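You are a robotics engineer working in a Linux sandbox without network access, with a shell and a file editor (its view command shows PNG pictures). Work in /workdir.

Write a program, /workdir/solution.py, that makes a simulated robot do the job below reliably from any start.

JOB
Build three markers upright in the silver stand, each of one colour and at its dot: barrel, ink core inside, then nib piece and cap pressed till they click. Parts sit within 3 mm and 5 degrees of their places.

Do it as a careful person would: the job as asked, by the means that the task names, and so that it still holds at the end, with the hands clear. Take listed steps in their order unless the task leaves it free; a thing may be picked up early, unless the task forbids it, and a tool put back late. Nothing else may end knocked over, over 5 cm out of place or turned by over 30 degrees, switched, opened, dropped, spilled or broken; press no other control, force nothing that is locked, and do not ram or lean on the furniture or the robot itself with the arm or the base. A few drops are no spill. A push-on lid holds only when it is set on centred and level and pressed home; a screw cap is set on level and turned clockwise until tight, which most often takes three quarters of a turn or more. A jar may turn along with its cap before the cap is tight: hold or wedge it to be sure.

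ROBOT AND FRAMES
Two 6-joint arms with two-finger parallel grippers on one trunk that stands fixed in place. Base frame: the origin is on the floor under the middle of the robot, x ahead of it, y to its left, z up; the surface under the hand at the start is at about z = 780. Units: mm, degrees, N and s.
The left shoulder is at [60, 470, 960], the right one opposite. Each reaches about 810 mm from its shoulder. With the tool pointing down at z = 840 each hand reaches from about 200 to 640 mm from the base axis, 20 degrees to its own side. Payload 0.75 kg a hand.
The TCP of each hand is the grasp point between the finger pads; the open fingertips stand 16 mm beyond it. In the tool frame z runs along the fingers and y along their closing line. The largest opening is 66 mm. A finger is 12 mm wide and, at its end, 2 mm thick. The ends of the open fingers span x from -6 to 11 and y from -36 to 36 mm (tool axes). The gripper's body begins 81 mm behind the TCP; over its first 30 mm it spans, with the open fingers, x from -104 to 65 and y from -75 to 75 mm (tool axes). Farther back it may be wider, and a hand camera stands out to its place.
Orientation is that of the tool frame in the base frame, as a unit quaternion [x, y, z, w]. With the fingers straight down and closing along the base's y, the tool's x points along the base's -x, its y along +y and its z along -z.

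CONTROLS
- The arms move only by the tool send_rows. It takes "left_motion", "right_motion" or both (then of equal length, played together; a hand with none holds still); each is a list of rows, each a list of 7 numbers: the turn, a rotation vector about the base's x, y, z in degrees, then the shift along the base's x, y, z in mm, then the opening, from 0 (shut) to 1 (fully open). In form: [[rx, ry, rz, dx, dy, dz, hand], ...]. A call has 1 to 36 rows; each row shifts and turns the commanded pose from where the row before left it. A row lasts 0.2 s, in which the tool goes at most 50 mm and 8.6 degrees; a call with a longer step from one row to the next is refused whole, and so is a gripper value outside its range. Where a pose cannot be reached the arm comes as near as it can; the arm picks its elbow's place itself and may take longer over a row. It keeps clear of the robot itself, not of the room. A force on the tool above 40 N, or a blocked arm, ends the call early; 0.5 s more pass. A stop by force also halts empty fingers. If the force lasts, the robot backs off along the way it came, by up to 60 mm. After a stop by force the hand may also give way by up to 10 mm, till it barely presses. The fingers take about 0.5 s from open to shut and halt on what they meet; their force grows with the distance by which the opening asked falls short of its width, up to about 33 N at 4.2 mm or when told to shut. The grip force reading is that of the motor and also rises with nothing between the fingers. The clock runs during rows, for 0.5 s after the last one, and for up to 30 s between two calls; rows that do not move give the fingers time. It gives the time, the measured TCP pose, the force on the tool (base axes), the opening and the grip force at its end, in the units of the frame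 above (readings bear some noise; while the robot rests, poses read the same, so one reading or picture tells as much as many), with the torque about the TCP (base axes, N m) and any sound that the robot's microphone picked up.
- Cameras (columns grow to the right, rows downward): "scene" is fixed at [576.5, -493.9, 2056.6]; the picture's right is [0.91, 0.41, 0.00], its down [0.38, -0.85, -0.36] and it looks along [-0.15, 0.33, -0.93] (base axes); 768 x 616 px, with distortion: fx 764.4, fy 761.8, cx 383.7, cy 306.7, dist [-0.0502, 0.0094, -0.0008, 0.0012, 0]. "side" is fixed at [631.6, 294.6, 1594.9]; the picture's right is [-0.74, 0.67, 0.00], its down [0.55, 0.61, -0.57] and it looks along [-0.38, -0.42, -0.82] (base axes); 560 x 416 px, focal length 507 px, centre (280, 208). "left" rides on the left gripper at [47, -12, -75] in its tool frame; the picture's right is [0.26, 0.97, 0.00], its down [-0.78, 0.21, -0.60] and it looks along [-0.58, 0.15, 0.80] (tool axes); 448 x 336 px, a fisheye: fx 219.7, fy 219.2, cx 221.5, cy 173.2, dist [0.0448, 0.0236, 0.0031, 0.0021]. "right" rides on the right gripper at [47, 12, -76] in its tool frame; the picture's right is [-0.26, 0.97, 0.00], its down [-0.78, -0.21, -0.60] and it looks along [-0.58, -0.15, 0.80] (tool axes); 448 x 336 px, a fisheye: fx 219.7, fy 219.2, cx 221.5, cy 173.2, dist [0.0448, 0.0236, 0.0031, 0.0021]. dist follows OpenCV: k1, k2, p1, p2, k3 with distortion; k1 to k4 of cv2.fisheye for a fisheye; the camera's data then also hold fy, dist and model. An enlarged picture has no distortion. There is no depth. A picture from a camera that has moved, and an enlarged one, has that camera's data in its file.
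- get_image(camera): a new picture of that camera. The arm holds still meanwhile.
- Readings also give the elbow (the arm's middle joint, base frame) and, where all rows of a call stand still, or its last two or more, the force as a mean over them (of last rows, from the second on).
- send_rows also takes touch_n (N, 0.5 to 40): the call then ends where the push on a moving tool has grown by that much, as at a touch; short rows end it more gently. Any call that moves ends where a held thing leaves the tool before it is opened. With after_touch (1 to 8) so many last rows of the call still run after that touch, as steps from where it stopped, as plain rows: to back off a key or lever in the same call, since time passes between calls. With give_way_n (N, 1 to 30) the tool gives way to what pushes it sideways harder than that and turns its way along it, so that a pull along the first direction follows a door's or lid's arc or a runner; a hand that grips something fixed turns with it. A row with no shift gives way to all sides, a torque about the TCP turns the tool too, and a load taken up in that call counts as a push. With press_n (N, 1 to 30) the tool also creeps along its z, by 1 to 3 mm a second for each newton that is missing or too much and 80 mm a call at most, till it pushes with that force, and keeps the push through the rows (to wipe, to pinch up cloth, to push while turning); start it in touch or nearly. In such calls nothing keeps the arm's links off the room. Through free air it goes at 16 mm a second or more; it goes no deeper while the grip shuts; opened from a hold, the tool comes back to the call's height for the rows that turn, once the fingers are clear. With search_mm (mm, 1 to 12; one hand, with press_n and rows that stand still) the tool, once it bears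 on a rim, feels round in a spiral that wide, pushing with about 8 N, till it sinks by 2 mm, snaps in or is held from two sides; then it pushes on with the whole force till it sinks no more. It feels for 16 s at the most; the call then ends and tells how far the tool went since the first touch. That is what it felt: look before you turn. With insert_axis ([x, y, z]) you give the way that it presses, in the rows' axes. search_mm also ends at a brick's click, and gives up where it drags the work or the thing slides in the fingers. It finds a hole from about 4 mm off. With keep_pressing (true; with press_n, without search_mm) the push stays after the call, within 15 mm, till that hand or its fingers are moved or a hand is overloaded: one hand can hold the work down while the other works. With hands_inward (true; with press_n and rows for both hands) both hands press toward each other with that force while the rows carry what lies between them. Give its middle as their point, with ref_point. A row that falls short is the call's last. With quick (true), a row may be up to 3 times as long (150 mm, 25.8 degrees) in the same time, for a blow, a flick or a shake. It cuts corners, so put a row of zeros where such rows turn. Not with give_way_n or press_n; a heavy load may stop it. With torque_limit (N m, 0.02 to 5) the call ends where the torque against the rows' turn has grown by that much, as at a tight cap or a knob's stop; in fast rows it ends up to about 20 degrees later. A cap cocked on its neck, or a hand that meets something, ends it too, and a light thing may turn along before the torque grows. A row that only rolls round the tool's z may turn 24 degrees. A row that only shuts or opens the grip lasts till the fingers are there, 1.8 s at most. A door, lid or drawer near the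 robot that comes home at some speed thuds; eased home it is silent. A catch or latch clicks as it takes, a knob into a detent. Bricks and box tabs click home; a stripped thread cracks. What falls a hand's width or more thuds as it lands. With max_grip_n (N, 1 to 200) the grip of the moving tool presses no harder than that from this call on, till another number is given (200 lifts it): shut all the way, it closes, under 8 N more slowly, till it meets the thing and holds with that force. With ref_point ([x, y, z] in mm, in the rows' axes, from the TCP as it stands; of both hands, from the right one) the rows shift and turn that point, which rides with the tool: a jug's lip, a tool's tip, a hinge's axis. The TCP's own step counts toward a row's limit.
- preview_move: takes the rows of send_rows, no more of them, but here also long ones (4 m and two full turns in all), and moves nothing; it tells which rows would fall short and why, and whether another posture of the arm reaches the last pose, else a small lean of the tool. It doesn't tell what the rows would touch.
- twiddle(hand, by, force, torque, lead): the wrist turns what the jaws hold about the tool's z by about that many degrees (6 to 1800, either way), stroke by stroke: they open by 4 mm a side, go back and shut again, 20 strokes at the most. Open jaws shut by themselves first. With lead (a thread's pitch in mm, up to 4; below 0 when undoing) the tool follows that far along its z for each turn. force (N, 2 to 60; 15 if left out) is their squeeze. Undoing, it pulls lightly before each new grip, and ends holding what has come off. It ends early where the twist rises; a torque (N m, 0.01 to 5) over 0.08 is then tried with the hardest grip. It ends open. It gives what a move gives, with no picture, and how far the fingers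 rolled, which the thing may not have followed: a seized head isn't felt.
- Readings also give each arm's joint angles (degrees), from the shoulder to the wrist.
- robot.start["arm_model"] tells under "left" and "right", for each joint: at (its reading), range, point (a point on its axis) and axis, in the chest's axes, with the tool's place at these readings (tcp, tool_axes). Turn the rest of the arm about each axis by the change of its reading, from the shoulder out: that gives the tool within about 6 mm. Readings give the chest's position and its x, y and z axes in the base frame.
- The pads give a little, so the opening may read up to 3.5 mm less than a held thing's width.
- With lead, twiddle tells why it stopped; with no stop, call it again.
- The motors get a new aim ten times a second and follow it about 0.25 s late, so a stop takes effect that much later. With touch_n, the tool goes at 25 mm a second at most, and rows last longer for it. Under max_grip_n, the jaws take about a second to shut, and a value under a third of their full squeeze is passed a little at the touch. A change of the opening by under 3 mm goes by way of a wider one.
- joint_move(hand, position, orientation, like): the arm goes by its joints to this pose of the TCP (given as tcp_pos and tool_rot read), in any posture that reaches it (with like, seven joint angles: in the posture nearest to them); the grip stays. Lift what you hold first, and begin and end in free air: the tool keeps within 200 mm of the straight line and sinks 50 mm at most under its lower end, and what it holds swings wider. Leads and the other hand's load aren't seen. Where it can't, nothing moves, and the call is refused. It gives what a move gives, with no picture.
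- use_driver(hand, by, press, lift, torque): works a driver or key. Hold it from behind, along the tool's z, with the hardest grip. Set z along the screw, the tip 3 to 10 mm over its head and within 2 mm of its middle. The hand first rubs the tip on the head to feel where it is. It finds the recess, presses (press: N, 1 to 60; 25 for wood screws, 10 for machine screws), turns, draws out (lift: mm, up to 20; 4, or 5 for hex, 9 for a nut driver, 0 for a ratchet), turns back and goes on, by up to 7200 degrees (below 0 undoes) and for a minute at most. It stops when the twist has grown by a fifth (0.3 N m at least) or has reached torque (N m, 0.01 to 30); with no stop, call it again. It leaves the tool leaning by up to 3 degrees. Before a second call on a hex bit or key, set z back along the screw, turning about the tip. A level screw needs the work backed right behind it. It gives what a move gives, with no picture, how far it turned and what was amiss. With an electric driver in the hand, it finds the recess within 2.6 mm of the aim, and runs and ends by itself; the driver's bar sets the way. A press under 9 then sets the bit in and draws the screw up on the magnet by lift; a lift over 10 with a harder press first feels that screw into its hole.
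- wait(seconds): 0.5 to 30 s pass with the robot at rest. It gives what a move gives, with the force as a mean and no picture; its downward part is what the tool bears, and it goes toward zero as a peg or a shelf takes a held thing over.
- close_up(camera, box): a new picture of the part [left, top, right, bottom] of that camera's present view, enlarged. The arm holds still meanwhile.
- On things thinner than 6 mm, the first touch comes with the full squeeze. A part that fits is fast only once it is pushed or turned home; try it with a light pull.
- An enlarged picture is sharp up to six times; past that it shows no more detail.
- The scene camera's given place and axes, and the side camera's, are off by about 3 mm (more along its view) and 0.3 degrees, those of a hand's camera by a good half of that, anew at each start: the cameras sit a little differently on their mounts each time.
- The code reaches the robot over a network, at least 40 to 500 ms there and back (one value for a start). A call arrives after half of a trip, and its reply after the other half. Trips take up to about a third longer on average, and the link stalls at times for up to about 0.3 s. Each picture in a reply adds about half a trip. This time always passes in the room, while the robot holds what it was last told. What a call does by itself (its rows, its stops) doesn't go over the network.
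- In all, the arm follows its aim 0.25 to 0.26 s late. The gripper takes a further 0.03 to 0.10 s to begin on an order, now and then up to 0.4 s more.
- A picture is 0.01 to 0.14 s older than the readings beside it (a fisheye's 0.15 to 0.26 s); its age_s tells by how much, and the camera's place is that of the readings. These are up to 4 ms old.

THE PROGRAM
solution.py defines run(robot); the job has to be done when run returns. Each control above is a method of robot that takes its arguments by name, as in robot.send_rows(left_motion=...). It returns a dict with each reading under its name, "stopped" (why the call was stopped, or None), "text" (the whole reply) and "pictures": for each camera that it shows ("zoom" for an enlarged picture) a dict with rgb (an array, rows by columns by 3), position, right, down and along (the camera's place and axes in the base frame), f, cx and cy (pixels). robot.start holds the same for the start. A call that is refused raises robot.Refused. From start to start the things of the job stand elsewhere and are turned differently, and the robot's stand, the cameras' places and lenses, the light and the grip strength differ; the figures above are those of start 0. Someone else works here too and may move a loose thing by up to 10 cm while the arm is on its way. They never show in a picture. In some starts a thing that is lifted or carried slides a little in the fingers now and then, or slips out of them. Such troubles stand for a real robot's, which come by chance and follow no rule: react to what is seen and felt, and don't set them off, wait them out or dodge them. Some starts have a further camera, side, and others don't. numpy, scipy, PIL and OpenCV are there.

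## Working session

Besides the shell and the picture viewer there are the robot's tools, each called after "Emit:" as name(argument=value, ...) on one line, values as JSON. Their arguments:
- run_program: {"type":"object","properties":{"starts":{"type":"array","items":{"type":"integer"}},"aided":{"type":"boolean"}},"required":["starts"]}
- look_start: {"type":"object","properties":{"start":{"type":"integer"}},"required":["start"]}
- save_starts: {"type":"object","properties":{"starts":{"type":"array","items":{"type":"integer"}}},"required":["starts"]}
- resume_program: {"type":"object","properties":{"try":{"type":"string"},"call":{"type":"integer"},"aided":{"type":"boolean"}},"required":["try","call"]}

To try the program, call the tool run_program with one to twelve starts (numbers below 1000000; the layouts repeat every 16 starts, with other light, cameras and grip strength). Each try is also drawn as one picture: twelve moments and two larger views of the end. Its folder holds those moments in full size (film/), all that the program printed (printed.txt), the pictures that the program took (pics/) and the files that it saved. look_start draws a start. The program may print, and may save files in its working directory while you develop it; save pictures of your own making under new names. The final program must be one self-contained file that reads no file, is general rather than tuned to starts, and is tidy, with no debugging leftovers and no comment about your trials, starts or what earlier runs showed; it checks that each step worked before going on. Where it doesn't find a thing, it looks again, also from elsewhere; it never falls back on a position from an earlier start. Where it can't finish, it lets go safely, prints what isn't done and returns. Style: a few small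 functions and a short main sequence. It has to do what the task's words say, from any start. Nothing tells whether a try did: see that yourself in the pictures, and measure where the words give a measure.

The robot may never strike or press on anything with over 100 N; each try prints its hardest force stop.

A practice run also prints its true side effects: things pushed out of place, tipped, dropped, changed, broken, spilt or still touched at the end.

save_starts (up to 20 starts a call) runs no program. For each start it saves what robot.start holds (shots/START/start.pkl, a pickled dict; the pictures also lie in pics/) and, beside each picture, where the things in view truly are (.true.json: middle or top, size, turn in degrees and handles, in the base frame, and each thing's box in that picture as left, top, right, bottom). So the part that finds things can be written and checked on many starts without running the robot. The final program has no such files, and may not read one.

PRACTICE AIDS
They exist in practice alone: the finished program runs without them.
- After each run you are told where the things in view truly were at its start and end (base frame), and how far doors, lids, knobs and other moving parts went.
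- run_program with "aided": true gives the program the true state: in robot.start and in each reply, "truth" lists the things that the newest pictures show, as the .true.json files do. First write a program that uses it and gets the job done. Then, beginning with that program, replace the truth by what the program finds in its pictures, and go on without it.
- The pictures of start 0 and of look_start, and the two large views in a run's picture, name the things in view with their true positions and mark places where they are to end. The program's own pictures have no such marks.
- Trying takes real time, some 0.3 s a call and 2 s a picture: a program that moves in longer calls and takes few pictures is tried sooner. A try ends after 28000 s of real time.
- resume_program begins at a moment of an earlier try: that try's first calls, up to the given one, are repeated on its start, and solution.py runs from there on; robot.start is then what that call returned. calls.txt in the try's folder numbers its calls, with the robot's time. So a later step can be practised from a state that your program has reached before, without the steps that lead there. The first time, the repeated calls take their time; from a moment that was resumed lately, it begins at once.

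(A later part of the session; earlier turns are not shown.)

```bash
cd /workdir; cat src/d_bench.py src/e_plan.py src/f_survey.py
```

```text
# ------------------------------------------------------------------- bench

SPOTS = np.array([[x, y, 0.] for x in (-16, 8) for y in (-55, 0, 55)])  # the stand's dots, then their holes
HOLE_DEPTH = 28
# The board, the stand, the holders and the pegs, from the stand's middle: x, y, half length, half width, top.
JIG = [(-15, 0, 100, 250, BOARD_Z), (0, 0, 30, 80, STAND_Z)] + [
    (x, side * y, half, half, top) for y in (118, 170, 222)
    for x, side, half, top in ((40, 1, 13, 813), (40, -1, 11, 813), (-60, 1, 11, 803), (-60, -1, 4.5, 803))]
TABLE, ROBOT_PLATE = [0, 0, 0, 2000, 2000, 0, TABLE_Z], [0, 0, 0, 172, 700, 0, 835]


class Bench:
    """The robot's arms and what it knows of the things before it."""

    def __init__(self, robot):
        self.robot, self.arms = robot, [Arm(robot, side) for side in SIDES]
        self.loose, self.markers, self.holes = {}, {}, {}
        self.due = {colour: list(SHAPES) for colour in COLOURS}
        self.origin = self.axes = self.scene = None

    def point(self, x, y, z):
        """A place given from the stand's middle, at the height z."""
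        return self.origin + self.axes @ [x, y, z - STAND_Z]

    def fixtures(self):
        jig = [[*self.point(x, y, top)[:2], heading(self.axes[:, 0]), *halves, 0, top] for x, y, *halves, top in JIG]
        return [TABLE, *jig, ROBOT_PLATE]

    def parts(self):
        return [*self.loose.values(), *self.markers.values()]

    def blocks(self, but=None):
        return self.fixtures() + [part.block() for part in self.parts() if part is not but]

    def ceiling(self):
        """The height above which a hand is clear of everything."""
        return max([BOARD_Z + 100] + [part.block()[-1] for part in self.parts()]) + 22

    def floor(self, part):
        """The height below which an upright part is hidden in its holder."""
        blocks = np.array(self.fixtures())
        return blocks[distances(part.foot[None] * [1, 1, 0], blocks)[0] < -3, -1].max() + 1 if part.upright else 0

    def other(self, arm):
        return self.arms[arm is self.arms[0]]

    def clear_way(self, arm):
        self.other(arm).park(self.ceiling())

    def park(self):
        for arm in self.arms:
            arm.park(self.ceiling())

    def picture(self, camera, box=None):
        if box is None:
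            return View(self.robot.get_image(camera=camera)['pictures'][camera])
        return View(self.robot.close_up(camera=camera, box=[int(v) for v in box])['pictures']['zoom'])


def find_spots(view, centre, half, step=.5):
    """Middles of the dark or coloured discs that could be dots and holes of the stand."""
    ticks = np.arange(-half, half, step)
    points = centre + np.stack(np.meshgrid(ticks, ticks, 0), -1)[:, :, 0]
    pixels = view.project(points)
    grey = cv2.GaussianBlur(np.float32(view.sample(view.rgb, pixels).min(2) * view.shows(pixels)), (0, 0), 1)
    around = cv2.morphologyEx(grey, cv2.MORPH_CLOSE, np.ones((int(19 / step),) * 2))
    within = cv2.erode(grey, np.ones((int(9 / step),) * 2))
    dark = (2 * grey < around + within) & (grey < .85 * around)
    _, labels, stats, _ = cv2.connectedComponentsWithStats(dark.astype(np.uint8))
    spots = []
    for i, (_, _, width, height, area) in enumerate(stats):
        if 100 < area * step ** 2 < 240 and area > .68 * width * height and .75 < width / height < 1.33:
            spots.append(points[labels == i].mean(0))
    return np.reshape(spots, (-1, 3))


def match_spots(model, spots, slack, degrees):
    """Lays the model onto the spots by a level shift, turn and scale; gives the numbers of those that pair up."""
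    m, s = model[:, :2] @ [1, 1j], spots[:, :2] @ [1, 1j]
    best = (np.inf, np.zeros((2, 0), int))
    for a, b in ((0, 2), (3, 5), (0, 1), (1, 2), (3, 4), (4, 5)):
        for i, j in zip(*np.nonzero(np.abs(np.abs((s - s[:, None]) / (m[b] - m[a])) - 1) < slack)):
            factor = (s[j] - s[i]) / (m[b] - m[a])
            if abs(np.angle(factor, deg=True)) < degrees:
                misses = np.abs(((m - m[a]) * factor + s[i])[:, None] - s)
                near = np.flatnonzero(misses.min(1) < 6)
                cost = np.minimum(misses.min(1), 6).sum()
                best = min(best, (cost, np.array([near, misses.argmin(1)[near]])), key=lambda b: b[0])
    return best[1]


def find_stand(bench):
    """Finds where the stand is and which hole belongs to which colour."""
    bench.scene = bench.picture('scene')
    size = np.array(bench.scene.rgb.shape[1::-1])
    sources = [('scene', np.r_[size * .2, size * .8]), ('scene', None), ('side', None)]
    for camera, box in sources[:2 + ('side' in bench.robot.start['pictures'])]:
        view = bench.picture(camera, box)
        spots = find_spots(view, np.array([430, 0, STAND_Z]), 330, 1.)
        spots = spots[match_spots(SPOTS, spots, .08, 91)[1]]
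        if len(spots) < len(SPOTS):
            continue
        tints = np.array([view.sample(likeness(view, colour), view.project(spots))[:, TINTED] for colour in COLOURS])
        if tints[:, :3].sum() < tints[:, 3:].sum():
            spots, tints = spots[::-1], tints[:, ::-1]
        dots = tints[:, :3].argmax(1)
        if len(set(dots)) == 3:
            bench.axes = rot('z', heading((spots[2::3] - spots[::3]).sum(0)) - 90)
            bench.origin = spots.mean(0) - bench.axes @ SPOTS.mean(0)
            for colour, dot in zip(COLOURS, dots):
                spot, bench.holes[colour] = bench.origin + SPOTS[[dot, dot + 3]] @ bench.axes.T
                bench.markers[colour] = Part('dot', colour, spot - HOLE_DEPTH * UP, UP, DOT)
            return
    raise Trouble('the stand is not to be seen')


def sight_stand(arm, model):
    """Adds the stand's spots, as the hand's camera sees them now, to the arm's calibration."""
    view, others = arm.look(), arm.sightings
    for half, step, slack, degrees in ((130, .5, .2, 23), (80, .4, .1, 10)):
        spots = find_spots(arm.mount(view, arm.errors), model.mean(0), half, step)
        known, seen = match_spots(model, spots, slack, degrees)
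        if len(known) < 5:
            return
        arm.sightings = others + [(view, model[known], view.project(spots[seen]))]
        arm.calibrate()


def calibrate(bench, arm):
    """Learns the arm's errors by looking at the stand from postures as unlike as can be."""
    bench.clear_way(arm)
    headings = bearing(arm, bench.origin) + np.arange(-80, 81, 20)
    poses = [look.pose for look in looks(arm, bench.origin, headings, (25, 40, 55), bench.ceiling() + 5)]
    postures = np.array([inverse(arm.side, *pose) for pose in poses]) * [2, 2, 2, .7, 1, .5]
    novelty = -np.linalg.norm(postures - postures.mean(0), axis=1)
    for count in range(14):
        best = novelty.argmax()
        arm.travel(*poses[best], bench.ceiling() + 5)
        sight_stand(arm, bench.origin + SPOTS @ bench.axes.T)
        if len(arm.sightings) == 7:
            return
        novelty = np.minimum(novelty if count else np.inf, np.linalg.norm(postures - postures[best], axis=1))
    raise Trouble(f'the {arm.side} hand does not see the stand')


# ---------------------------------------------------------------- planning

Look = namedtuple('Look', 'cost pose sight')
Plan = namedtuple('Plan', 'cost arm part grasp')
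# For each kind: the width that is gripped and how near to its foot the fingertips come; the height in the marker
# at which it meets what guides it, and how well it is lined up there; how far it goes in at first, and in all.
Step = namedtuple('Step', 'width grip mouth tolerance entry depth')
STEPS = {'barrel': Step(13, 70, HOLE_DEPTH, .55, 6, 27), 'core': Step(8, 62, 100, .9, 7, 58),
         'nib': Step(9.7, 15.5, 100, .9, 5, 10), 'cap': Step(14, 15, 117, .9, 5, 13)}
PLAY = 14  # how much wider than a part the fingers open


def bearing(arm, point):
    return heading(point - shoulder(arm.side))


def strain(arm, p, R, stretch=38):
    """How awkward a pose is for the arm; endless where it is out of range."""
    true = inverse(arm.side, p, R)
    q = true - arm.errors[:6]
    if true[2] < stretch or (q < JOINT_RANGE[0]).any() or (q > JOINT_RANGE[1]).any():
        return np.inf
    return (max(0, 68 - q[2]) / 10) ** 2 + (max(0, 42 - q[4]) / 16) ** 2 + (q[3] / 90) ** 2 + (q[5] / 120) ** 2


def crowding(p, R, gap, blocks):
    """How near the hand comes to the blocks; endless where it would touch one."""
    points = gripper(gap)
    margins = .3 + .07 * (FINGERTIP_Z - points[:, 2:])
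    room = (distances(p + points @ R.T, blocks) - margins).min(0)
    return np.inf if room.min() < 0 else ((np.maximum(7 - room, 0) / 3) ** 2).sum()


def looks(arm, point, headings, slopes, ceiling, distance=170):
    """Poses above the ceiling from which the hand's camera sees the point, at these headings and slopes."""
    for yaw, slope, off in product(headings, slopes, (5,) if arm.held else (20, 35, 50, 62)):
        sight, R = tool(yaw, slope)[:, 2], tool(yaw, slope - off)
        p = point - distance * sight - R @ arm.camera.in_tool[0]
        p += sight * max(0, ceiling - arm.lowest(p, R)) / sight[2]
        if (cost := strain(arm, p, R) + ((off - 30) / 25) ** 2) < np.inf:
            yield Look(cost, (p, R), sight)


def hidden(look, point, blocks):
    """A cost for blocks that are in, or near, the line of sight."""
    return max(0, 10 - distances(point - np.outer(np.arange(20, 160, 4), look.sight), blocks).min()) / 2


def best_pose(arm, held, part, blocks, ceiling):
    """The cost and the easiest pose of the tool that has a part, lying in the hand as held, at the place of part."""
    in_hand = np.vstack([across(held.axis, np.array([0, 1., 0])), held.axis])
    in_room = np.vstack([across(part.axis), part.axis]).T
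    turns = [in_room @ rot('z', degrees) @ in_hand for degrees in range(0, 360, 10 if part.upright else 180)]
    poses = [(part.foot - R @ held.foot, R) for R in turns]
    costs, best = [strain(arm, *pose) for pose in poses], (np.inf, None)
    for i in np.argsort(costs):
        if costs[i] >= best[0]:
            break
        p, R = poses[i]
        lift = max(ceiling - part.foot[2], 50)
        if max(strain(arm, p + share * lift * UP, R, 0) for share in (.3, .6, 1)) < np.inf:
            cost = costs[i] + crowding(p, R, STEPS[part.kind].width + PLAY, blocks)
            best = min(best, (cost, poses[i]), key=lambda b: b[0])
    return best


def goal_of(bench, part):
    """The part where the hand is to let go of it."""
    step, hole = STEPS[part.kind], bench.holes[part.colour]
    return part.placed(hole + (step.mouth - step.depth - HOLE_DEPTH) * UP, UP)


def grasps(part):
    """Ways in which the part may lie in the hand, each with a cost."""
    for tilt, depth in product(np.arange(-105, 106, 7.5), (8,) if part.upright else (8, 10.5, 13)):
        axis = tool(0, tilt)[2]
        height = STEPS[part.kind].grip + max(0, (depth - FINGERTIP_Z) * axis[2]) + 6 * abs(axis[0])
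        cost = (tilt / 60) ** 2 + (max(0, abs(tilt) - 55) / 20) ** 2 + 4 * (tilt < 0) + depth - 8
        yield cost, part.placed([PAD_X, 0, depth] - height * axis, axis)


def plan_transfer(bench, part):
    """The best arm and grasp for taking the part to its marker."""
    best = Plan(np.inf, None, part, None)
    legs = ((part, bench.blocks(but=part)), (goal_of(bench, part), bench.blocks(but=bench.markers.get(part.colour))))
    for (cost, grasp), arm in product(sorted(grasps(part), key=lambda g: g[0]), bench.arms):
        for where, blocks in legs:
            if cost < best.cost:
                cost += best_pose(arm, grasp, where, blocks, bench.ceiling())[0]
        if cost < best.cost:
            best = Plan(cost, arm, part, grasp)
    return best


# ------------------------------------------------------------------ survey

# The heights on each kind at which a patch of its colour has its middle: when it stands, and when it lies.
PATCHES = {'barrel': ((40, 90), (25, 86)), 'core': ((56,), (39,)), 'nib': ((14,), (12,)), 'cap': ((26,), (17.5,))}
X, Y = np.eye(3)[:2]


def scene_mosaic(bench, ahead, aside):
    """Close-ups of the scene camera, joined into one picture of the table about the stand."""
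    scene, size = bench.scene, np.array([2 * aside, ahead + 200])
    mosaic = View(dict(rgb=np.zeros((*2 * size[::-1], 3), np.uint8), position=scene.place, right=-bench.axes[:, 1],
                       down=-bench.axes[:, 0], along=-UP, f=2 * (scene.place[2] - BOARD_Z), cx=0, cy=0))
    mosaic.lens[:2, 2] = -mosaic.project(bench.point(ahead, aside, BOARD_Z))
    points = mosaic.on_plane(np.dstack(np.meshgrid(*map(np.arange, 2 * size))), BOARD_Z)
    for strip in np.array_split(points, 2):
        for tile in np.array_split(strip, 3, axis=1):
            corners = scene.project(tile[[0, 0, -1, -1], [0, -1, 0, -1]])
            box = np.clip([corners.min(0) - 3, corners.max(0) + 3], 0, scene.rgb.shape[1::-1])
            if np.ptp(box, axis=0).min() > 30:
                view = bench.picture('scene', box.ravel())
                pixels = view.project(points)
                shown = view.shows(pixels)
                mosaic.rgb[shown] = view.sample(view.rgb, pixels)[shown]
    return mosaic


def look_at(bench, points, margin, headings=None, slopes=(40, 50)):
    """A close-up of the points by the hand that gets it most easily, or None."""
    middle, blocks = points.mean(0), bench.blocks()
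    blocks = [block for block in blocks if distances(middle[None], [block]) > 8]
    options = [(look.cost + hidden(look, middle, blocks) + np.linalg.norm(middle - shoulder(arm.side)) / 100, arm, look)
               for arm in bench.arms
               for look in looks(arm, middle, headings or bearing(arm, middle) + np.arange(-40, 41, 20), slopes,
                                 bench.ceiling())]
    if not options:
        return None
    _, arm, look = min(options, key=lambda option: option[0])
    bench.clear_way(arm)
    arm.travel(*look.pose, bench.ceiling())
    return arm.zoom(points, margin)


def overviews(bench):
    """Pictures to search in: the scene camera's, then the hands' from several places, then a wider one."""
    bench.park()
    yield scene_mosaic(bench, 170, 400)
    for y, x in product((270, 90, -90, -270), (-70, 70)):
        if view := look_at(bench, bench.point(x, y, BOARD_Z)[None], 130, slopes=(10, 25)):
            yield view
    bench.park()
    yield scene_mosaic(bench, 400, 600)


def patches(bench, view):
    """The pixels and the colour of each patch of a part's size: first those near the board, side by side."""
    found = []
    for colour in COLOURS:
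        tinted = np.uint8(likeness(view, colour)[..., TINTED] > .5)
        count, labels, stats, middles = cv2.connectedComponentsWithStats(
            cv2.morphologyEx(tinted, cv2.MORPH_CLOSE, np.ones((5, 5))))
        for i in range(1, count):
            place = view.on_plane(middles[i], BOARD_Z)
            area = stats[i, cv2.CC_STAT_AREA] / view.scale(place) ** 2
            if 14 < area < 2000:
                order = max(60, distances(place[None], bench.fixtures()[1:2])[0, 0]), place[1] > 0, -area
                found.append((order, (np.argwhere(labels == i)[:, ::-1], colour)))
    return [patch for _, patch in sorted(found, key=lambda entry: entry[0])]


def known(bench, view, pixels, colour):
    """Whether a patch is the colour's dot or belongs to a part that has been found."""
    dot = bench.holes[colour] + bench.axes @ (SPOTS[0] - SPOTS[3])
    lines = [part.at(np.arange(0, part.length, 2)) for part in bench.parts() if part.colour == colour]
    points = np.vstack([dot, *lines])
    return np.linalg.norm(view.project(points) - pixels.mean(0), axis=1).min() < 8 * view.scale(dot)


def guesses(bench, view, pixels, colour):
    """Parts, standing or lying, that could show as this patch."""
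    flat = view.on_plane(pixels, BOARD_Z)
    along = np.linalg.svd(flat - flat.mean(0), full_matrices=False)[2][0]
    surfaces = np.array(bench.fixtures()[:3])
    for kind in bench.due[colour]:
        radius, (standing, lying) = Part(kind, colour, UP).radius, PATCHES[kind]
        ways = [along, -along] + (kind == 'nib') * [np.cross(UP, along), np.cross(along, UP)]
        for level, (height, axis) in product(surfaces[:, -1], [*product(standing, [UP]), *product(lying, ways)]):
            middle = view.on_plane(pixels.mean(0), level + (height if axis is UP else radius))
            edges = distances(middle[None] * [1, 1, 0], surfaces)[0]
            if surfaces[edges < -10, -1].max() <= level <= surfaces[edges < 10, -1].max():
                yield Part(kind, colour, middle - height * axis, axis)


def settle(bench, view, part, shift, height):
    """Refines the pose of a part at rest, which may be off by about shift mm across and height mm in height."""
    twists = across(part.axis) * ([[.5], [.5]] if part.upright else [[4 * height], [8]])
    return refine([view], part, freedom([shift * X, shift * Y, height * UP], twists), part.length / 2, bench.floor(part))


def identify(bench, overview, pixels, colour):
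    """Finds out with a hand's camera which part a patch is and just how it rests."""
    ranked = sorted((slide([overview], [guess], grid(1, 8 * X, 8 * Y), bench.floor(guess))
                     for guess in guesses(bench, overview, pixels, colour)), key=lambda fit: -fit[0])[:10]
    if not ranked or ranked[0][0] < .2:
        return None
    view = look_at(bench, np.vstack([guess.ends() for _, guess in ranked[:3]]), 22)
    if view is None:
        return None
    fits = []
    for prior, guess in ranked:
        score, guess = slide([view], [guess], grid(1, 6 * X, 6 * Y), bench.floor(guess))
        if score > .15:
            fits.append((prior, *settle(bench, view, guess, 2, 2)))
    _, score, part = max(fits, key=lambda fit: fit[0] + 3 * fit[1], default=(0, 0, None))
    return part if score > .35 else None


def survey(bench, wanted):
    """Searches till the wanted parts, given by kind and colour, are found or there is nowhere left to look."""
    for view in overviews(bench):
        for pixels, colour in patches(bench, view):
            missing = any(key not in bench.loose for key in wanted if key[1] == colour)
            if missing and not known(bench, view, pixels, colour):
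                if part := identify(bench, view, pixels, colour):
                    bench.loose[part.kind, colour] = part
        if all(key in bench.loose for key in wanted):
            return
```

```bash
cd /workdir; cat src/g_handle.py src/h_job.py; cat dev/log.py; cat dev/e15.py; cat lg build.sh
```

```text
# ---------------------------------------------------------------- handling

PAD = np.array([PAD_X, 0, 8])  # the middle between the pads, in the tool frame
SOFTNESS = np.array([.2, .22, .25, .4, .4, .4])  # degrees by which each joint gives under a N m
SCATTER = np.array([.12, .2, .3, .35, .25, .3])  # degrees by which each joint misses where it is sent


def correction(motions, miss):
    """The step of one or two joints that is likely to leave the least of a level miss."""
    options = []
    for joints in map(list, [*combinations((0, 2, 3, 4, 5), 1), *combinations((0, 2, 3, 4, 5), 2)]):
        effects, step = motions[joints].T, np.zeros(6)
        system = np.vstack([effects, .25 * np.eye(len(joints))])
        step[joints], (left,), *_ = np.linalg.lstsq(system, np.r_[miss, np.zeros(len(joints))], rcond=None)
        options.append((left + .5 * ((effects * SCATTER[joints]) ** 2).sum(), step))
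    return min(options, key=lambda option: option[0])[1]


def line_up(arm, point, goal, R, tolerance):
    """Brings a point of the tool just above the goal, so that lowering the shoulder alone would take it there."""
    for attempt in range(30):
        motions, gap = arm.motions(point), goal - arm.place_of(point)
        fall = motions[1] / motions[1, 2]
        miss = (gap - gap[2] * fall)[:2]
        if attempt == 0 or not 2 < -gap[2] < 14 or np.linalg.norm(miss) > 4:
            arm.move(goal + 7 * fall - R @ point, R, 4)
        elif np.linalg.norm(miss) < tolerance * (1 + attempt / 30):
            return
        else:
            step = correction((motions - motions[:, 2:] * fall)[:, :2], miss)
            height = step @ motions[:, 2] - gap[2]
            if not 3 < height < 13:
                step[1] = (7 - height) / motions[1, 2]
            arm.nudge(step)
    raise Trouble('the hand does not line up')


def lower(arm, point, height):
    """Lowers a point of the tool by the shoulder alone, which leaves the other joints at rest.

    It ends at the height or on something that is in the way, and gives how far it is still above the height.
    """
    rate, leads = -arm.motions(point)[1, 2], arm.leads(arm.q)
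    start, end = arm.q + leads.mean(0), arm.q + leads.mean(0)
    left = arm.place_of(point)[2] - height
    start[1] = arm.q[1] + leads[0, 1] - .3
    end[1] = arm.q[1] + leads[0, 1] + left / rate
    arm.play([*np.linspace(start, end, int(left / 2.5) + 2), end, end], rest=0)
    return arm.place_of(point)[2] - height


def press(arm, line, R):
    """Presses the held part down on a vertical line, harder step by step, till it clicks."""
    lead = arm.leads(arm.q)[0, 1] - (arm.aim - arm.q)[1]
    for _ in range(10):
        if arm.clicked or arm.push > 28:
            break
        foot = np.r_[line[:2], arm.load().foot[2]]
        drift = arm.joints(foot - R @ arm.held.foot, R) - arm.q
        levers = -np.degrees(arm.motions(arm.held.foot)[:, 2]) / 1000
        step = 4 * levers * SOFTNESS + .5 * drift + np.eye(6)[1] * lead
        arm.play([arm.aim + step / 2, arm.aim + step])
        lead = 0
    arm.follow([arm.q], free=False)


def hover(arm, pose, height):
    """The pose, raised so that the lowest point of the hand and of what it holds is at the height."""
    p, R = pose
    return p + (height - arm.lowest(p, R)) * UP, R


def hand_pose(bench, arm, held, part, but):
    """The tool's pose that has a part, lying in the hand as held, at the place of part."""
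    _, pose = best_pose(arm, held, part, bench.blocks(but), bench.ceiling())
    if pose is None:
        raise Trouble(f'there is no room for the hand at the {part.colour} {part.kind}')
    return pose


def release(bench, arm):
    """Opens the fingers a little, lifts them clear of everything and opens them wide."""
    arm.grip(STEPS[arm.held.kind].width + PLAY)
    arm.held = None
    arm.rise(bench.ceiling() + 5 - arm.lowest(*arm.pose()), 8)
    arm.opening = 66


def pick(bench, plan):
    """Looks at the part once more from just above it, grips it and lifts it."""
    _, arm, part, grasp = plan
    step, key = STEPS[part.kind], (part.kind, part.colour)
    pose = hand_pose(bench, arm, grasp, part, part)
    bench.clear_way(arm)
    arm.opening = step.width + PLAY
    arm.travel(*hover(arm, pose, part.block()[-1] + 14), bench.ceiling())
    del bench.loose[key]
    view = arm.zoom(part.ends(), 18)
    score, part = settle(bench, view, slide([view], [part], grid(1, 10 * X, 10 * Y), bench.floor(part))[1], 2, 1)
    if score < .3:
        raise Trouble(f'the {part.colour} {part.kind} is no longer where it was')
    bench.loose[key] = part
    p, R = hand_pose(bench, arm, grasp, part, part)
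    del bench.loose[key]
    arm.move(*hover(arm, (p, R), part.block()[-1] + 4), 6)
    line_up(arm, PAD, p + R @ PAD, R, 1.3)
    lower(arm, PAD, (p + R @ PAD)[2])
    arm.hold(part)
    arm.clicked = False
    arm.grip(0)
    if not -2.2 < arm.gap - step.width < .3:
        release(bench, arm)
        raise Trouble(f'the fingers did not get hold of the {part.colour} {part.kind}')
    arm.rise(28)


def limbs(arm, p, R):
    """Points of the hand and the forearm at a pose."""
    elbow, wrist = chain(arm.side, inverse(arm.side, p, R))[3][2:4]
    return np.vstack([p + gripper(arm.opening) @ R.T, np.linspace(elbow, wrist, 12)])


def post_watcher(bench, arm, point, but):
    """Puts the other hand where its camera sees the point from the side of this hand's line of sight."""
    watcher, blocks = bench.other(arm), bench.blocks(but)[3:]
    own = heading(point - arm.place_of(arm.camera.in_tool[0]))
    hand = limbs(arm, *arm.pose())
    swept, body = KDTree(np.vstack([hand + rise * UP for rise in (-70, 0, 70)])), KDTree(arm.place_of(BODY))

    def cost(look):
        room = swept.query(limbs(watcher, *look.pose))[0].min()
        clear = body.query(point - np.outer(np.arange(30, 220, 10), look.sight))[0].min()
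        return (look.cost + hidden(look, point, blocks) + 10 * np.cos(np.radians(heading(look.sight) - own)) ** 2
                + max(0, 80 - room) + max(0, 30 - clear) + 8 * look.sight[2] ** 2)

    headings = bearing(watcher, point) + np.arange(-45, 46, 15)
    look = min(looks(watcher, point, headings, (48, 58, 68), bench.ceiling(), 230), key=cost)
    watcher.travel(*look.pose, bench.ceiling())


def see_target(views, target, reach):
    """Fits the marker, or its dot, in both hands' pictures, and brings the second to the height of the first."""
    top, floor = target.length, STAND_Z - 4 if target.kind == 'dot' else STAND_Z + 1
    twists = [] if target.kind == 'dot' else [2 * X, 2 * Y]
    _, target = slide(views, [target], grid(1, 5 * reach * X, 5 * reach * Y, 4 * reach * UP), floor)
    _, target = refine(views, target, freedom(2 * np.eye(3), twists), top, floor)
    fits = [refine([view], slide([view], [target], grid(.5, 3 * UP), floor)[1], freedom([UP]), top, floor)[1]
            for view in views]
    views[1].place = views[1].place + fits[0].foot - fits[1].foot
    return refine(views, fits[0], freedom(np.eye(3), twists), top, floor)


def see_load(views, arm, reach, floor):
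    """Fits the held part, which may have slid or swivelled between the pads, in both hands' pictures."""
    load, closing = arm.load(), arm.pose()[1][:, 1]
    pivot, sideways = (arm.place_of(PAD) - load.foot) @ load.axis, np.cross(closing, load.axis)
    swivels = [load.turned(twist, pivot) for twist in grid(3, 12 * reach * closing)]
    _, load = slide(views, swivels, grid(1, 7 * reach * load.axis, 4 * reach * sideways, 3 * reach * closing), floor)
    return refine(views, load, freedom([2 * load.axis, 2 * sideways, closing], [3 * closing, sideways]), pivot, floor)


def measure(bench, arm, target, reach, glance=None):
    """Measures where the held part and its target are, searching as widely as reach says; gives the target."""
    load = arm.load()
    points = np.vstack([load.at([0, min(load.length, 55)]), target.at([max(target.length - 30, 27), target.length])])
    own, side = (a.zoom(points, 10 + 4 * reach) for a in (arm, bench.other(arm)))
    side.blinds, side.parts = side.blinds + own.blinds, own.parts
    score, target = see_target([glance or own, side], target, reach)
    if score < .25:
        raise Trouble(f'the {target.colour} marker is not where it should be')
    own.parts = side.parts = [target]
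    score, load = see_load([own, side], arm, reach, target.ends()[1, 2] + .5 if load.radius <= target.radius else 0)
    if score < .25:
        raise Trouble(f'the {load.colour} {load.kind} is not where it should be in the hand')
    arm.hold(load)
    return target


def mouth_of(bench, target, kind):
    """The point at which the foot of a part of this kind meets what guides it."""
    return target.at(STEPS[kind].mouth) + (kind == 'barrel') * bench.axes @ (SPOTS[3] - SPOTS[0])


def approach(bench, arm, target):
    """Takes the held part to a little above its target; where the hand won't see that from there, it looks first."""
    goal, top, glance = goal_of(bench, arm.held), target.ends()[1], None
    p, R = hand_pose(bench, arm, arm.held, goal, target)
    p = p + (top[2] + 20 - goal.foot[2]) * UP
    if not arm.camera.shows(arm.pixels(top, arm.joints(p, R)), 16):
        options = looks(arm, top, bearing(arm, top) + np.arange(-20, 21, 10), (20, 30, 40, 50), bench.ceiling())
        arm.travel(*min(options, key=lambda look: look.cost).pose, bench.ceiling())
        glance = arm.zoom(target.at([max(target.length - 30, 27), target.length]), 20)
    arm.travel(p, R, bench.ceiling())
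    return glance


def enter(bench, arm, target, glance):
    """Brings the held part's foot a little way into its target; tells whether it is in."""
    kind, step = arm.held.kind, STEPS[arm.held.kind]
    target = measure(bench, arm, target, 1, glance)
    _, R = hand_pose(bench, arm, arm.held, goal_of(bench, arm.held), bench.markers[target.colour])
    mouth = mouth_of(bench, target, kind)
    line_up(arm, arm.held.foot, mouth, R, step.tolerance)
    for _ in range(2):
        if lower(arm, arm.held.foot, mouth[2] - step.entry) < step.entry - 2.5:
            with suppress(Trouble):
                mouth = mouth_of(bench, measure(bench, arm, target, 0), kind)
                return np.linalg.norm((arm.load().foot - mouth)[:2]) < 2.5
            break
    return False


def insert(bench, arm):
    """Puts the held part in its place, presses it home if it is one that clicks, and lets go."""
    kind, colour = arm.held.kind, arm.held.colour
    target, goal = bench.markers[colour], goal_of(bench, arm.held)
    for attempt in range(6):
        glance = approach(bench, arm, target)
        if attempt == 0:
            post_watcher(bench, arm, mouth_of(bench, target, kind), target)
        if enter(bench, arm, target, glance):
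            break
        arm.rise(14, 4)
    else:
        raise Trouble(f'the {colour} {kind} does not go in')
    R = hand_pose(bench, arm, arm.held, goal, target)[1]
    arm.move(goal.foot - R @ arm.held.foot, R, 4, free=False)
    if kind in ('nib', 'cap'):
        press(arm, goal.foot, R)
    if arm.load().foot[2] > goal.foot[2] + 6 and not arm.clicked:
        raise Trouble(f'the {colour} {kind} is stuck')
    release(bench, arm)


def confirm(bench, watcher, kind, colour):
    """Checks that a part that has been let go of sits in its place, and notes it."""
    marker = bench.markers[colour]
    part = Part(kind, colour, bench.holes[colour] + (SEATS[kind] - HOLE_DEPTH) * UP)
    view = watcher.zoom(part.at([max(0, part.length - 70), part.length + 15]), 15)
    view.parts = [marker]
    aside = unit(np.cross(UP, part.foot - view.place))
    floor = marker.ends()[1, 2] + 1 if part.radius <= marker.radius else 0
    rises = np.arange(16, 50, 2) if kind == 'core' else np.arange(-3, 25)
    score, seen = slide([view], [part.placed(part.foot + rise * UP) for rise in rises], grid(.7, 5 * aside), floor)
    if score > .4 and seen.foot[2] > part.foot[2] + 4:
        bench.loose[kind, colour] = seen
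        raise Trouble(f'the {colour} {kind} stands proud')
    if score <= .4 and kind != 'core':
        raise Trouble(f'the {colour} {kind} is not in its place')
    bench.markers[colour] = part if kind == 'barrel' else marker if kind == 'core' else marker.fitted_with(kind)
    bench.due[colour].remove(kind)


def put_down(bench, arm):
    """Stands the held part on a free place of the board."""
    spots = [bench.point(x, y, BOARD_Z) for x in (-90, -55, -15) for y in range(-220, 221, 20)]
    places = [arm.held.placed(spot, UP) for spot in spots if distances(spot[None], bench.blocks()[2:]).min() > 22]
    options = [(*best_pose(arm, arm.held, place, bench.blocks(), bench.ceiling()), place) for place in places]
    _, pose, place = min(options, key=lambda option: option[0] + abs(option[2].foot[1] - shoulder(arm.side)[1]) / 200)
    bench.clear_way(arm)
    arm.travel(pose[0] + 14 * UP, pose[1], bench.ceiling())
    lower(arm, arm.held.foot, BOARD_Z - 2)
    bench.loose[place.kind, place.colour] = place
    release(bench, arm)


# --------------------------------------------------------------------- job

def prepare(bench):
    for arm in bench.arms:
        arm.resync()
    bench.park()
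    find_stand(bench)
    for arm in bench.arms:
        calibrate(bench, arm)
    survey(bench, list(product(SHAPES, COLOURS)))


def recover(bench):
    for arm in bench.arms:
        arm.resync()
        if arm.held and (arm.clicked or arm.gap < STEPS[arm.held.kind].width - 4):
            release(bench, arm)
        elif arm.held:
            put_down(bench, arm)


def fit_all(bench, kind):
    """Brings the parts of one kind into their markers, the easiest first."""
    for _ in range(8):
        wanted = [(kind, colour) for colour, due in bench.due.items() if due[:1] == [kind]]
        if not wanted:
            return
        try:
            if any(key not in bench.loose for key in wanted):
                survey(bench, wanted)
            plans = [plan_transfer(bench, bench.loose[key]) for key in wanted if key in bench.loose]
            plan = min(plans, key=lambda plan: plan.cost)
            pick(bench, plan)
            insert(bench, plan.arm)
            confirm(bench, bench.other(plan.arm), kind, plan.part.colour)
        except Trouble as trouble:
            print(trouble)
            recover(bench)


def run(robot):
    bench = Bench(robot)
    prepare(bench)
    for kind in SHAPES:
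        fit_all(bench, kind)
    bench.park()


# ---- development logger (not part of the final program)
import pickle,os,time,copy
np.set_printoptions(precision=2, suppress=True, linewidth=200)
_T0=time.time(); _S=dict(calls=0,pics=0,n=0,t=0,rows=0)
def log(*a):
    with open('log.txt','a') as f: print(f"[{_S['calls']+_S['pics']} t{_S['t']:.0f} r{time.time()-_T0:.0f}]",*a,file=f)
def save(name,*o): pickle.dump([{**x.__dict__,"cache":{}} if isinstance(x,View) else x for x in o],open(name+'.pkl','wb'))
def loadview(path):
    o=pickle.load(open(path,'rb')); v=View.__new__(View); v.__dict__.update(o[0]); v.cache={}; return v,*o[1:]
def savepic(name,rgb): cv2.imwrite(name+'.png',rgb[...,::-1])
def ps(p): return None if p is None else f'{p.colour} {p.kind} foot {p.foot} '+(f'lean {np.degrees(p.axis[:2])}' if p.upright else f'mid {p.at(p.length/2)} axis {p.axis}')
def overlay(v,parts,scale=1.5,floor=0):
    im=cv2.resize(v.rgb,None,fx=scale,fy=scale,interpolation=cv2.INTER_CUBIC)[...,::-1].copy()
    for p in parts:
        P,N,E,S=find_edges(v,p,.5,floor)
        for u,e,s in zip(v.project(P),E,S):
            cv2.circle(im,tuple(np.int32((u+.5)*scale*16-8)),14,(0,255,0) if s>.2 and abs(e)<1 else (0,255,255) if s>.2 else (255,0,255),-1,cv2.LINE_AA,4)
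    for b in v.blinds: cv2.polylines(im,[np.int32(cv2.convexHull(np.float32(v.project(b)*scale)))],True,(255,255,0))
    return im
def pack(x):
    if isinstance(x,View): return {'__':'View',**{k:pack(v) for k,v in x.__dict__.items() if k!='cache'},'cache':{}}
    if isinstance(x,Part): return {'__':'Part',**x.__dict__}
    if isinstance(x,dict): return {k:pack(v) for k,v in x.items()}
    if isinstance(x,(list,tuple)): return (list if isinstance(x,list) else tuple)(pack(v) for v in x)
    return x
def unpack(x):
    if isinstance(x,dict) and '__' in x:
        c=globals()[x['__']]; o=c.__new__(c); o.__dict__.update({'blinds':[],'parts':[]} if c is View else {}); o.__dict__.update({k:unpack(v) for k,v in x.items() if k!='__'}); return o
    if isinstance(x,dict): return {k:unpack(v) for k,v in x.items()}
    if isinstance(x,(list,tuple)): return type(x)(unpack(v) for v in x)
    return x
def keep(name,*o): pickle.dump(pack(o),open(name+'.pkl','wb'))
def fetch(path): return unpack(pickle.load(open(path,'rb')))
def bench_state(b): return dict({k:v for k,v in b.__dict__.items() if k not in('robot','arms')},arms=[{k:(v if k!='sightings' else []) for k,v in a.__dict__.items() if k!='robot'} for a in b.arms])
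def bench_from(robot,st):
    b=Bench.__new__(Bench); b.__dict__.update(st); b.robot=robot; b.arms=[]
    for d in st['arms']:
        a=Arm.__new__(Arm); a.__dict__.update(d); a.robot=robot; a.__dict__.setdefault('bias',np.zeros(6)); b.arms.append(a)
    return b
def tag():
    _S['n']+=1; return '%03d'%_S['n']
class Spy:
    def __init__(s,robot): s._r=robot; s.start=robot.start; s.Refused=robot.Refused
    def __getattr__(s,name):
        f=getattr(s._r,name)
        def call(**k):
            try: r=f(**k)
            except s.Refused as e: log('REFUSED',name,str(e)[:300]); raise
            pic=name in('get_image','close_up'); _S['pics' if pic else 'calls']+=1; _S['t']=r.get('t',_S['t'])
            if r.get('truth'): _S['truth']={t['name']:t for t in r['truth']}
            if not pic:
                _S['reply']=r
                extra=[l for l in r['text'].split('\n') if l and not l.startswith(('left_','right_','chest','t:')) and 'joints allow' not in l]
                if r['stopped'] or extra: log('   !',name,r['stopped'] or '',*[e[:200] for e in extra])
            return r
        return call
def true_of(p):
    n={'dot':'dot','barrel':'marker barrel','marker':'marker barrel','core':'ink core','nib':'nib piece','cap':'marker cap'}[p.kind]; t=_S.get('truth',{}).get(p.colour+' '+n)
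    return f"TRUE {t['centre']} tilt {t.get('tilt')}" if t else ''
def wrap(name,after=None,before=None,owner=None):
    space=owner.__dict__ if owner else globals()
    if name not in space: return
    f=space[name]
    def g(*a,**k):
        c=before(*a,**k) if before else None
        try: r=f(*a,**k)
        except Trouble as e:
            log('TROUBLE in',name,':',e); raise
        if after: after(r,c,*a,**k)
        return r
    setattr(owner,name,g) if owner else space.__setitem__(name,g)
_FITS=[]
def _refine(r,c,views,start,fr,pivot,floor): _FITS.append((r,[copy.copy(v) for v in views],start,fr,pivot,floor))
wrap('refine',_refine)
def show_fits(label,fits):
    t=tag(); keep(f'f{t}_{label}',fits); views=fits[0][1]
    for (s,p),vs,start,fr,pv,sc in fits: log('   fit',t,label,f'{s:.2f}',ps(p),'moved',p.foot-start.foot,true_of(p))
    ims={}
    for (s,p),vs,start,fr,pv,sc in fits:
        for v in vs:
            o=overlay(v,[p],floor=sc); base=overlay(v,[]); k=id(v.rgb); ims[k]=o if k not in ims else np.where((o!=base).any(2)[...,None],o,ims[k])
    ims=list(ims.values())
    cv2.imwrite(f'o{t}_{label}.jpg',np.hstack(ims))
def _identify(r,c,bench,ov,pixels,colour):
    fits=sorted(_FITS[c:],key=lambda f:-f[0][0]); log('identify',colour,ov.on_plane(pixels.mean(0),800)[:2],len(pixels),'->',ps(r),'| others',[(f[0][1].kind,f[0][1].upright,round(float(f[0][0]),2)) for f in fits[:5]])
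    if fits:
        show_fits('id',[f for f in fits if f[0][1] is r][:1] or fits[:1]); keep('id%03d'%_S['n'],fits[0][1][0],pixels,colour)
wrap('identify',_identify,lambda *a:len(_FITS))
def _mosaic(r,c,bench,*a): t=tag(); keep('mos'+t,r,bench_state(bench)); cv2.imwrite(f'mos{t}.jpg',r.rgb[...,::-1]); log('mosaic',t)
wrap('scene_mosaic',_mosaic)
wrap('find_stand',lambda r,c,b:log('stand',b.origin,heading(b.axes[:,0]),b.holes))
wrap('calibrate',lambda r,c,b,a:log('cal',a.side,a.errors,[round(float(np.std(a.mount(v,a.errors).project(P)-u)),2) for v,P,u in a.sightings]))
wrap('survey',lambda r,c,b,w:(log('survey done, missing',[k for k in w if k not in b.loose]),keep('state%03d'%(_S['calls']+_S['pics']),bench_state(b))))
def ast(a): return f'{a.side} p {a.pose()[0]} q {a.q} aim-q {a.aim-a.q} gap {a.gap} push {a.push}'
def ncalls(*a,**k): return _S['calls']
wrap('line_up',lambda r,c,a,pt,goal,R,tol:log('   line_up',_S['calls']-c,'calls; off',a.place_of(pt)-goal,'q',a.q),ncalls)
wrap('lower',lambda r,c,a,pt,h,*x:log('   lower',_S['calls']-c,'calls; left %.1f'%r,'at',a.place_of(pt),'push',a.push),ncalls)
wrap('press',lambda r,c,a,line,R:log('   press',_S['calls']-c,'calls; clicked',a.clicked,'off',a.load().foot-line),ncalls)
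def _bp(bench,plan):
    keep('state%03d'%(_S['calls']+_S['pics']),bench_state(bench))
    log('PICK',plan.arm.side,'cost %.1f'%plan.cost,ps(plan.part),'grasp tilt %.0f'%np.degrees(np.arctan2(-plan.grasp.axis[0],-plan.grasp.axis[2])),true_of(plan.part))
wrap('pick',lambda r,c,b,p:log('   picked',ast(p.arm)),_bp)
def _settle(r,c,bench,view,part,shift,height):
    if height==1: show_fits('pick',_FITS[-1:])
wrap('settle',_settle)
def _bi(bench,arm): keep('state%03d'%(_S['calls']+_S['pics']),bench_state(bench)); return arm.held
wrap('insert',lambda r,c,b,a:log('DONE',c.colour,c.kind,true_of(c)),_bi)
wrap('post_watcher',lambda r,c,b,a,pt,but:log('   watcher',b.other(a).pose()[0],'sight',unit(pt-b.other(a).place_of(b.other(a).camera.in_tool[0])),'own',unit(pt-a.place_of(a.camera.in_tool[0])),'holder q',a.q))
def _st(r,c,*a,**k): _S['tf']=_FITS[-1]; _S['dz']=_FITS[-3][0][1].foot[2]-_FITS[-2][0][1].foot[2]; (r[0]<.25) and show_fits('badtarget',[_S['tf']])
wrap('see_target',_st)
def _sl(r,c,views,arm,reach,floor):
    show_fits('m%d'%reach,[_S['tf'],_FITS[-1]]); p,R=arm.pose(); l=r[1]
    log('   dz %.1f'%_S['dz'],'in-hand change',(l.foot-arm.load().foot)@R,'twist',np.degrees(np.cross(arm.load().axis,l.axis))@R)
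wrap('see_load',_sl)
def _slide(r,c,views,guesses,shifts,floor): _S['slide']=(r,views,guesses[0],None,0,floor)
wrap('slide',_slide)
def _confirm(f):
    def g(*a):
        try: f(*a)
        finally: show_fits('ok',[_S['slide']])
    return g
confirm=_confirm(confirm)
wrap('confirm'); wrap('put_down',lambda r,c,b,a:log('put down')); wrap('recover',lambda r,c,b:log('recovered'))
wrap('enter',lambda r,c,*a:log('   entered',r))
_run=globals().get('run')
def run(robot):
    try: _run(Spy(robot))
    finally: log('end'); print(_S['calls'],_S['pics'],round(_S['t']),round(time.time()-_T0))
def resume(robot,path):
    robot=Spy(robot); b=bench_from(robot,fetch(path)[0])
    for a in b.arms: a.read(robot.start)
    return b
def run(robot):
    bench=resume(robot,'/workdir/runs/025_start3/state081.pkl')
    for c in COLOURS: bench.markers[c]=Part('dot',c,bench.holes[c]+bench.axes@(SPOTS[0]-SPOTS[3])-HOLE_DEPTH*UP,UP,DOT)
    for kind in SHAPES:
        for c in ['red']:
            plan=plan_transfer(bench,bench.loose[kind,c]); pick(bench,plan); insert(bench,plan.arm); confirm(bench,bench.other(plan.arm),kind,c)
    bench.park(); log('end')
#!/bin/bash
# usage: lg RUN [grep pattern]
d=$(ls -d /workdir/runs/$1* | head -1); grep -E "${2:-.}" $d/log.txt | sed 's/  */ /g; s/\([ [-]\)0\.\([0-9]\)/\1.\2/g; s/\[ /[/g; s/ \]/]/g; s/np\.//g' | cut -c1-${W:-200}
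#!/bin/bash
# usage: build.sh [dev files...]
cd /workdir; cat src/[a-z]_*.py "$@" > solution.py; python3 -m py_compile solution.py
```

```bash
cd /workdir; ls runs | tail -50 | tr '\n' ' '; ls runs/025_start3 | head -30 | tr '\n' ' '; ls runs/025_start3/pics | head -40 | tr '\n' ' '; ls dev; ls shots | tr '\n' ' '; ls -t dev | head -3
```

```text
003_start11 004_start0 005_start14 006_start14 007_start11 008_start14 009_start14 010_start14 010_start34 010_start9 011_start14 012_start14 013_start14 014_start14 015_start14 016_start14 017_start14 018_start14 019_start14 020_start14 021_start14 022_start14 023_start0 023_start1 023_start10 023_start11 023_start2 023_start3 023_start4 023_start5 023_start6 023_start7 023_start8 023_start9 024_start12 024_start15 025_start3 026_start3 027_start3 028_start3 029_start3 030_start3 031_start3 032_start3 calls.txt end014.pkl end014.png end015.pkl end015.png end016.pkl end016.png end017.pkl end017.png f002_id.pkl f003_id.pkl f004_id.pkl f005_id.pkl f006_id.pkl f007_id.pkl f008_id.pkl f009_id.pkl f010_id.pkl f011_id.pkl f012_id.pkl f013_id.pkl film film.png id002.pkl id003.pkl id004.pkl id005.pkl id006.pkl id007.pkl id008.pkl 000_left.json 000_left.png 000_right.json 000_right.png 000_scene.json 000_scene.png 000_side.json 000_side.png 007_scene.json 007_scene.png 008_zoom.json 008_zoom.png 011_left.json 011_left.png 013_left.json 013_left.png 016_left.json 016_left.png 019_left.json 019_left.png 021_left.json 021_left.png 024_left.json 024_left.png 027_left.json 027_left.png 030_left.json 030_left.png 032_left.json 032_left.png 037_right.json 037_right.png 039_right.json 039_right.png 042_right.json 042_right.png 045_right.json 045_right.png 047_right.json 047_right.png base.py
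cal.pkl
cal1.py
cal2.py
col.py
devlib.py
e1.py
e10.py
e11.py
e12.py
e12a.py
e13.py
e14.py
e15.py
e16.py
e17.py
e2.py
e3.py
e4.py
e5.py
e6.py
e7.py
e8.py
e9.py
f1.py
fr1.py
fr2.py
grip1.py
hand0.py
hand1.py
hand2.py
hand3.py
kin.py
kin2.py
lib.py
log.py
m1.py
m2.py
m3.py
p1.py
pnp1.py
reach.py
sheet.py
t1.py
t2.py
0 1 10 11 12 13 14 15 16 160012 160015 1603 1611 19 2 27 3 31 4 5 6 7 8 9 e15.py
log.py
e16.py
```

```bash
cd /workdir; cat > dev/ft1.py <<'E'
import glob,cv2,numpy as np,json
ims=[]
for run in ['025_start3','010_start9','010_start14','010_start34']:
    row=[]
    for side in ['left','right']:
        fs=sorted(glob.glob(f'runs/{run}/pics/*_{side}.png'))[:9]
        m=np.max([cv2.imread(f) for f in fs],0)
        row.append(cv2.resize(m[60:260,100:350],None,fx=2.4,fy=2.4,interpolation=cv2.INTER_CUBIC))
    ims.append(np.hstack(row))
cv2.imwrite('view/a.png',np.vstack(ims[:3]))
E
python3 dev/ft1.py
```

```text
(no output)
```

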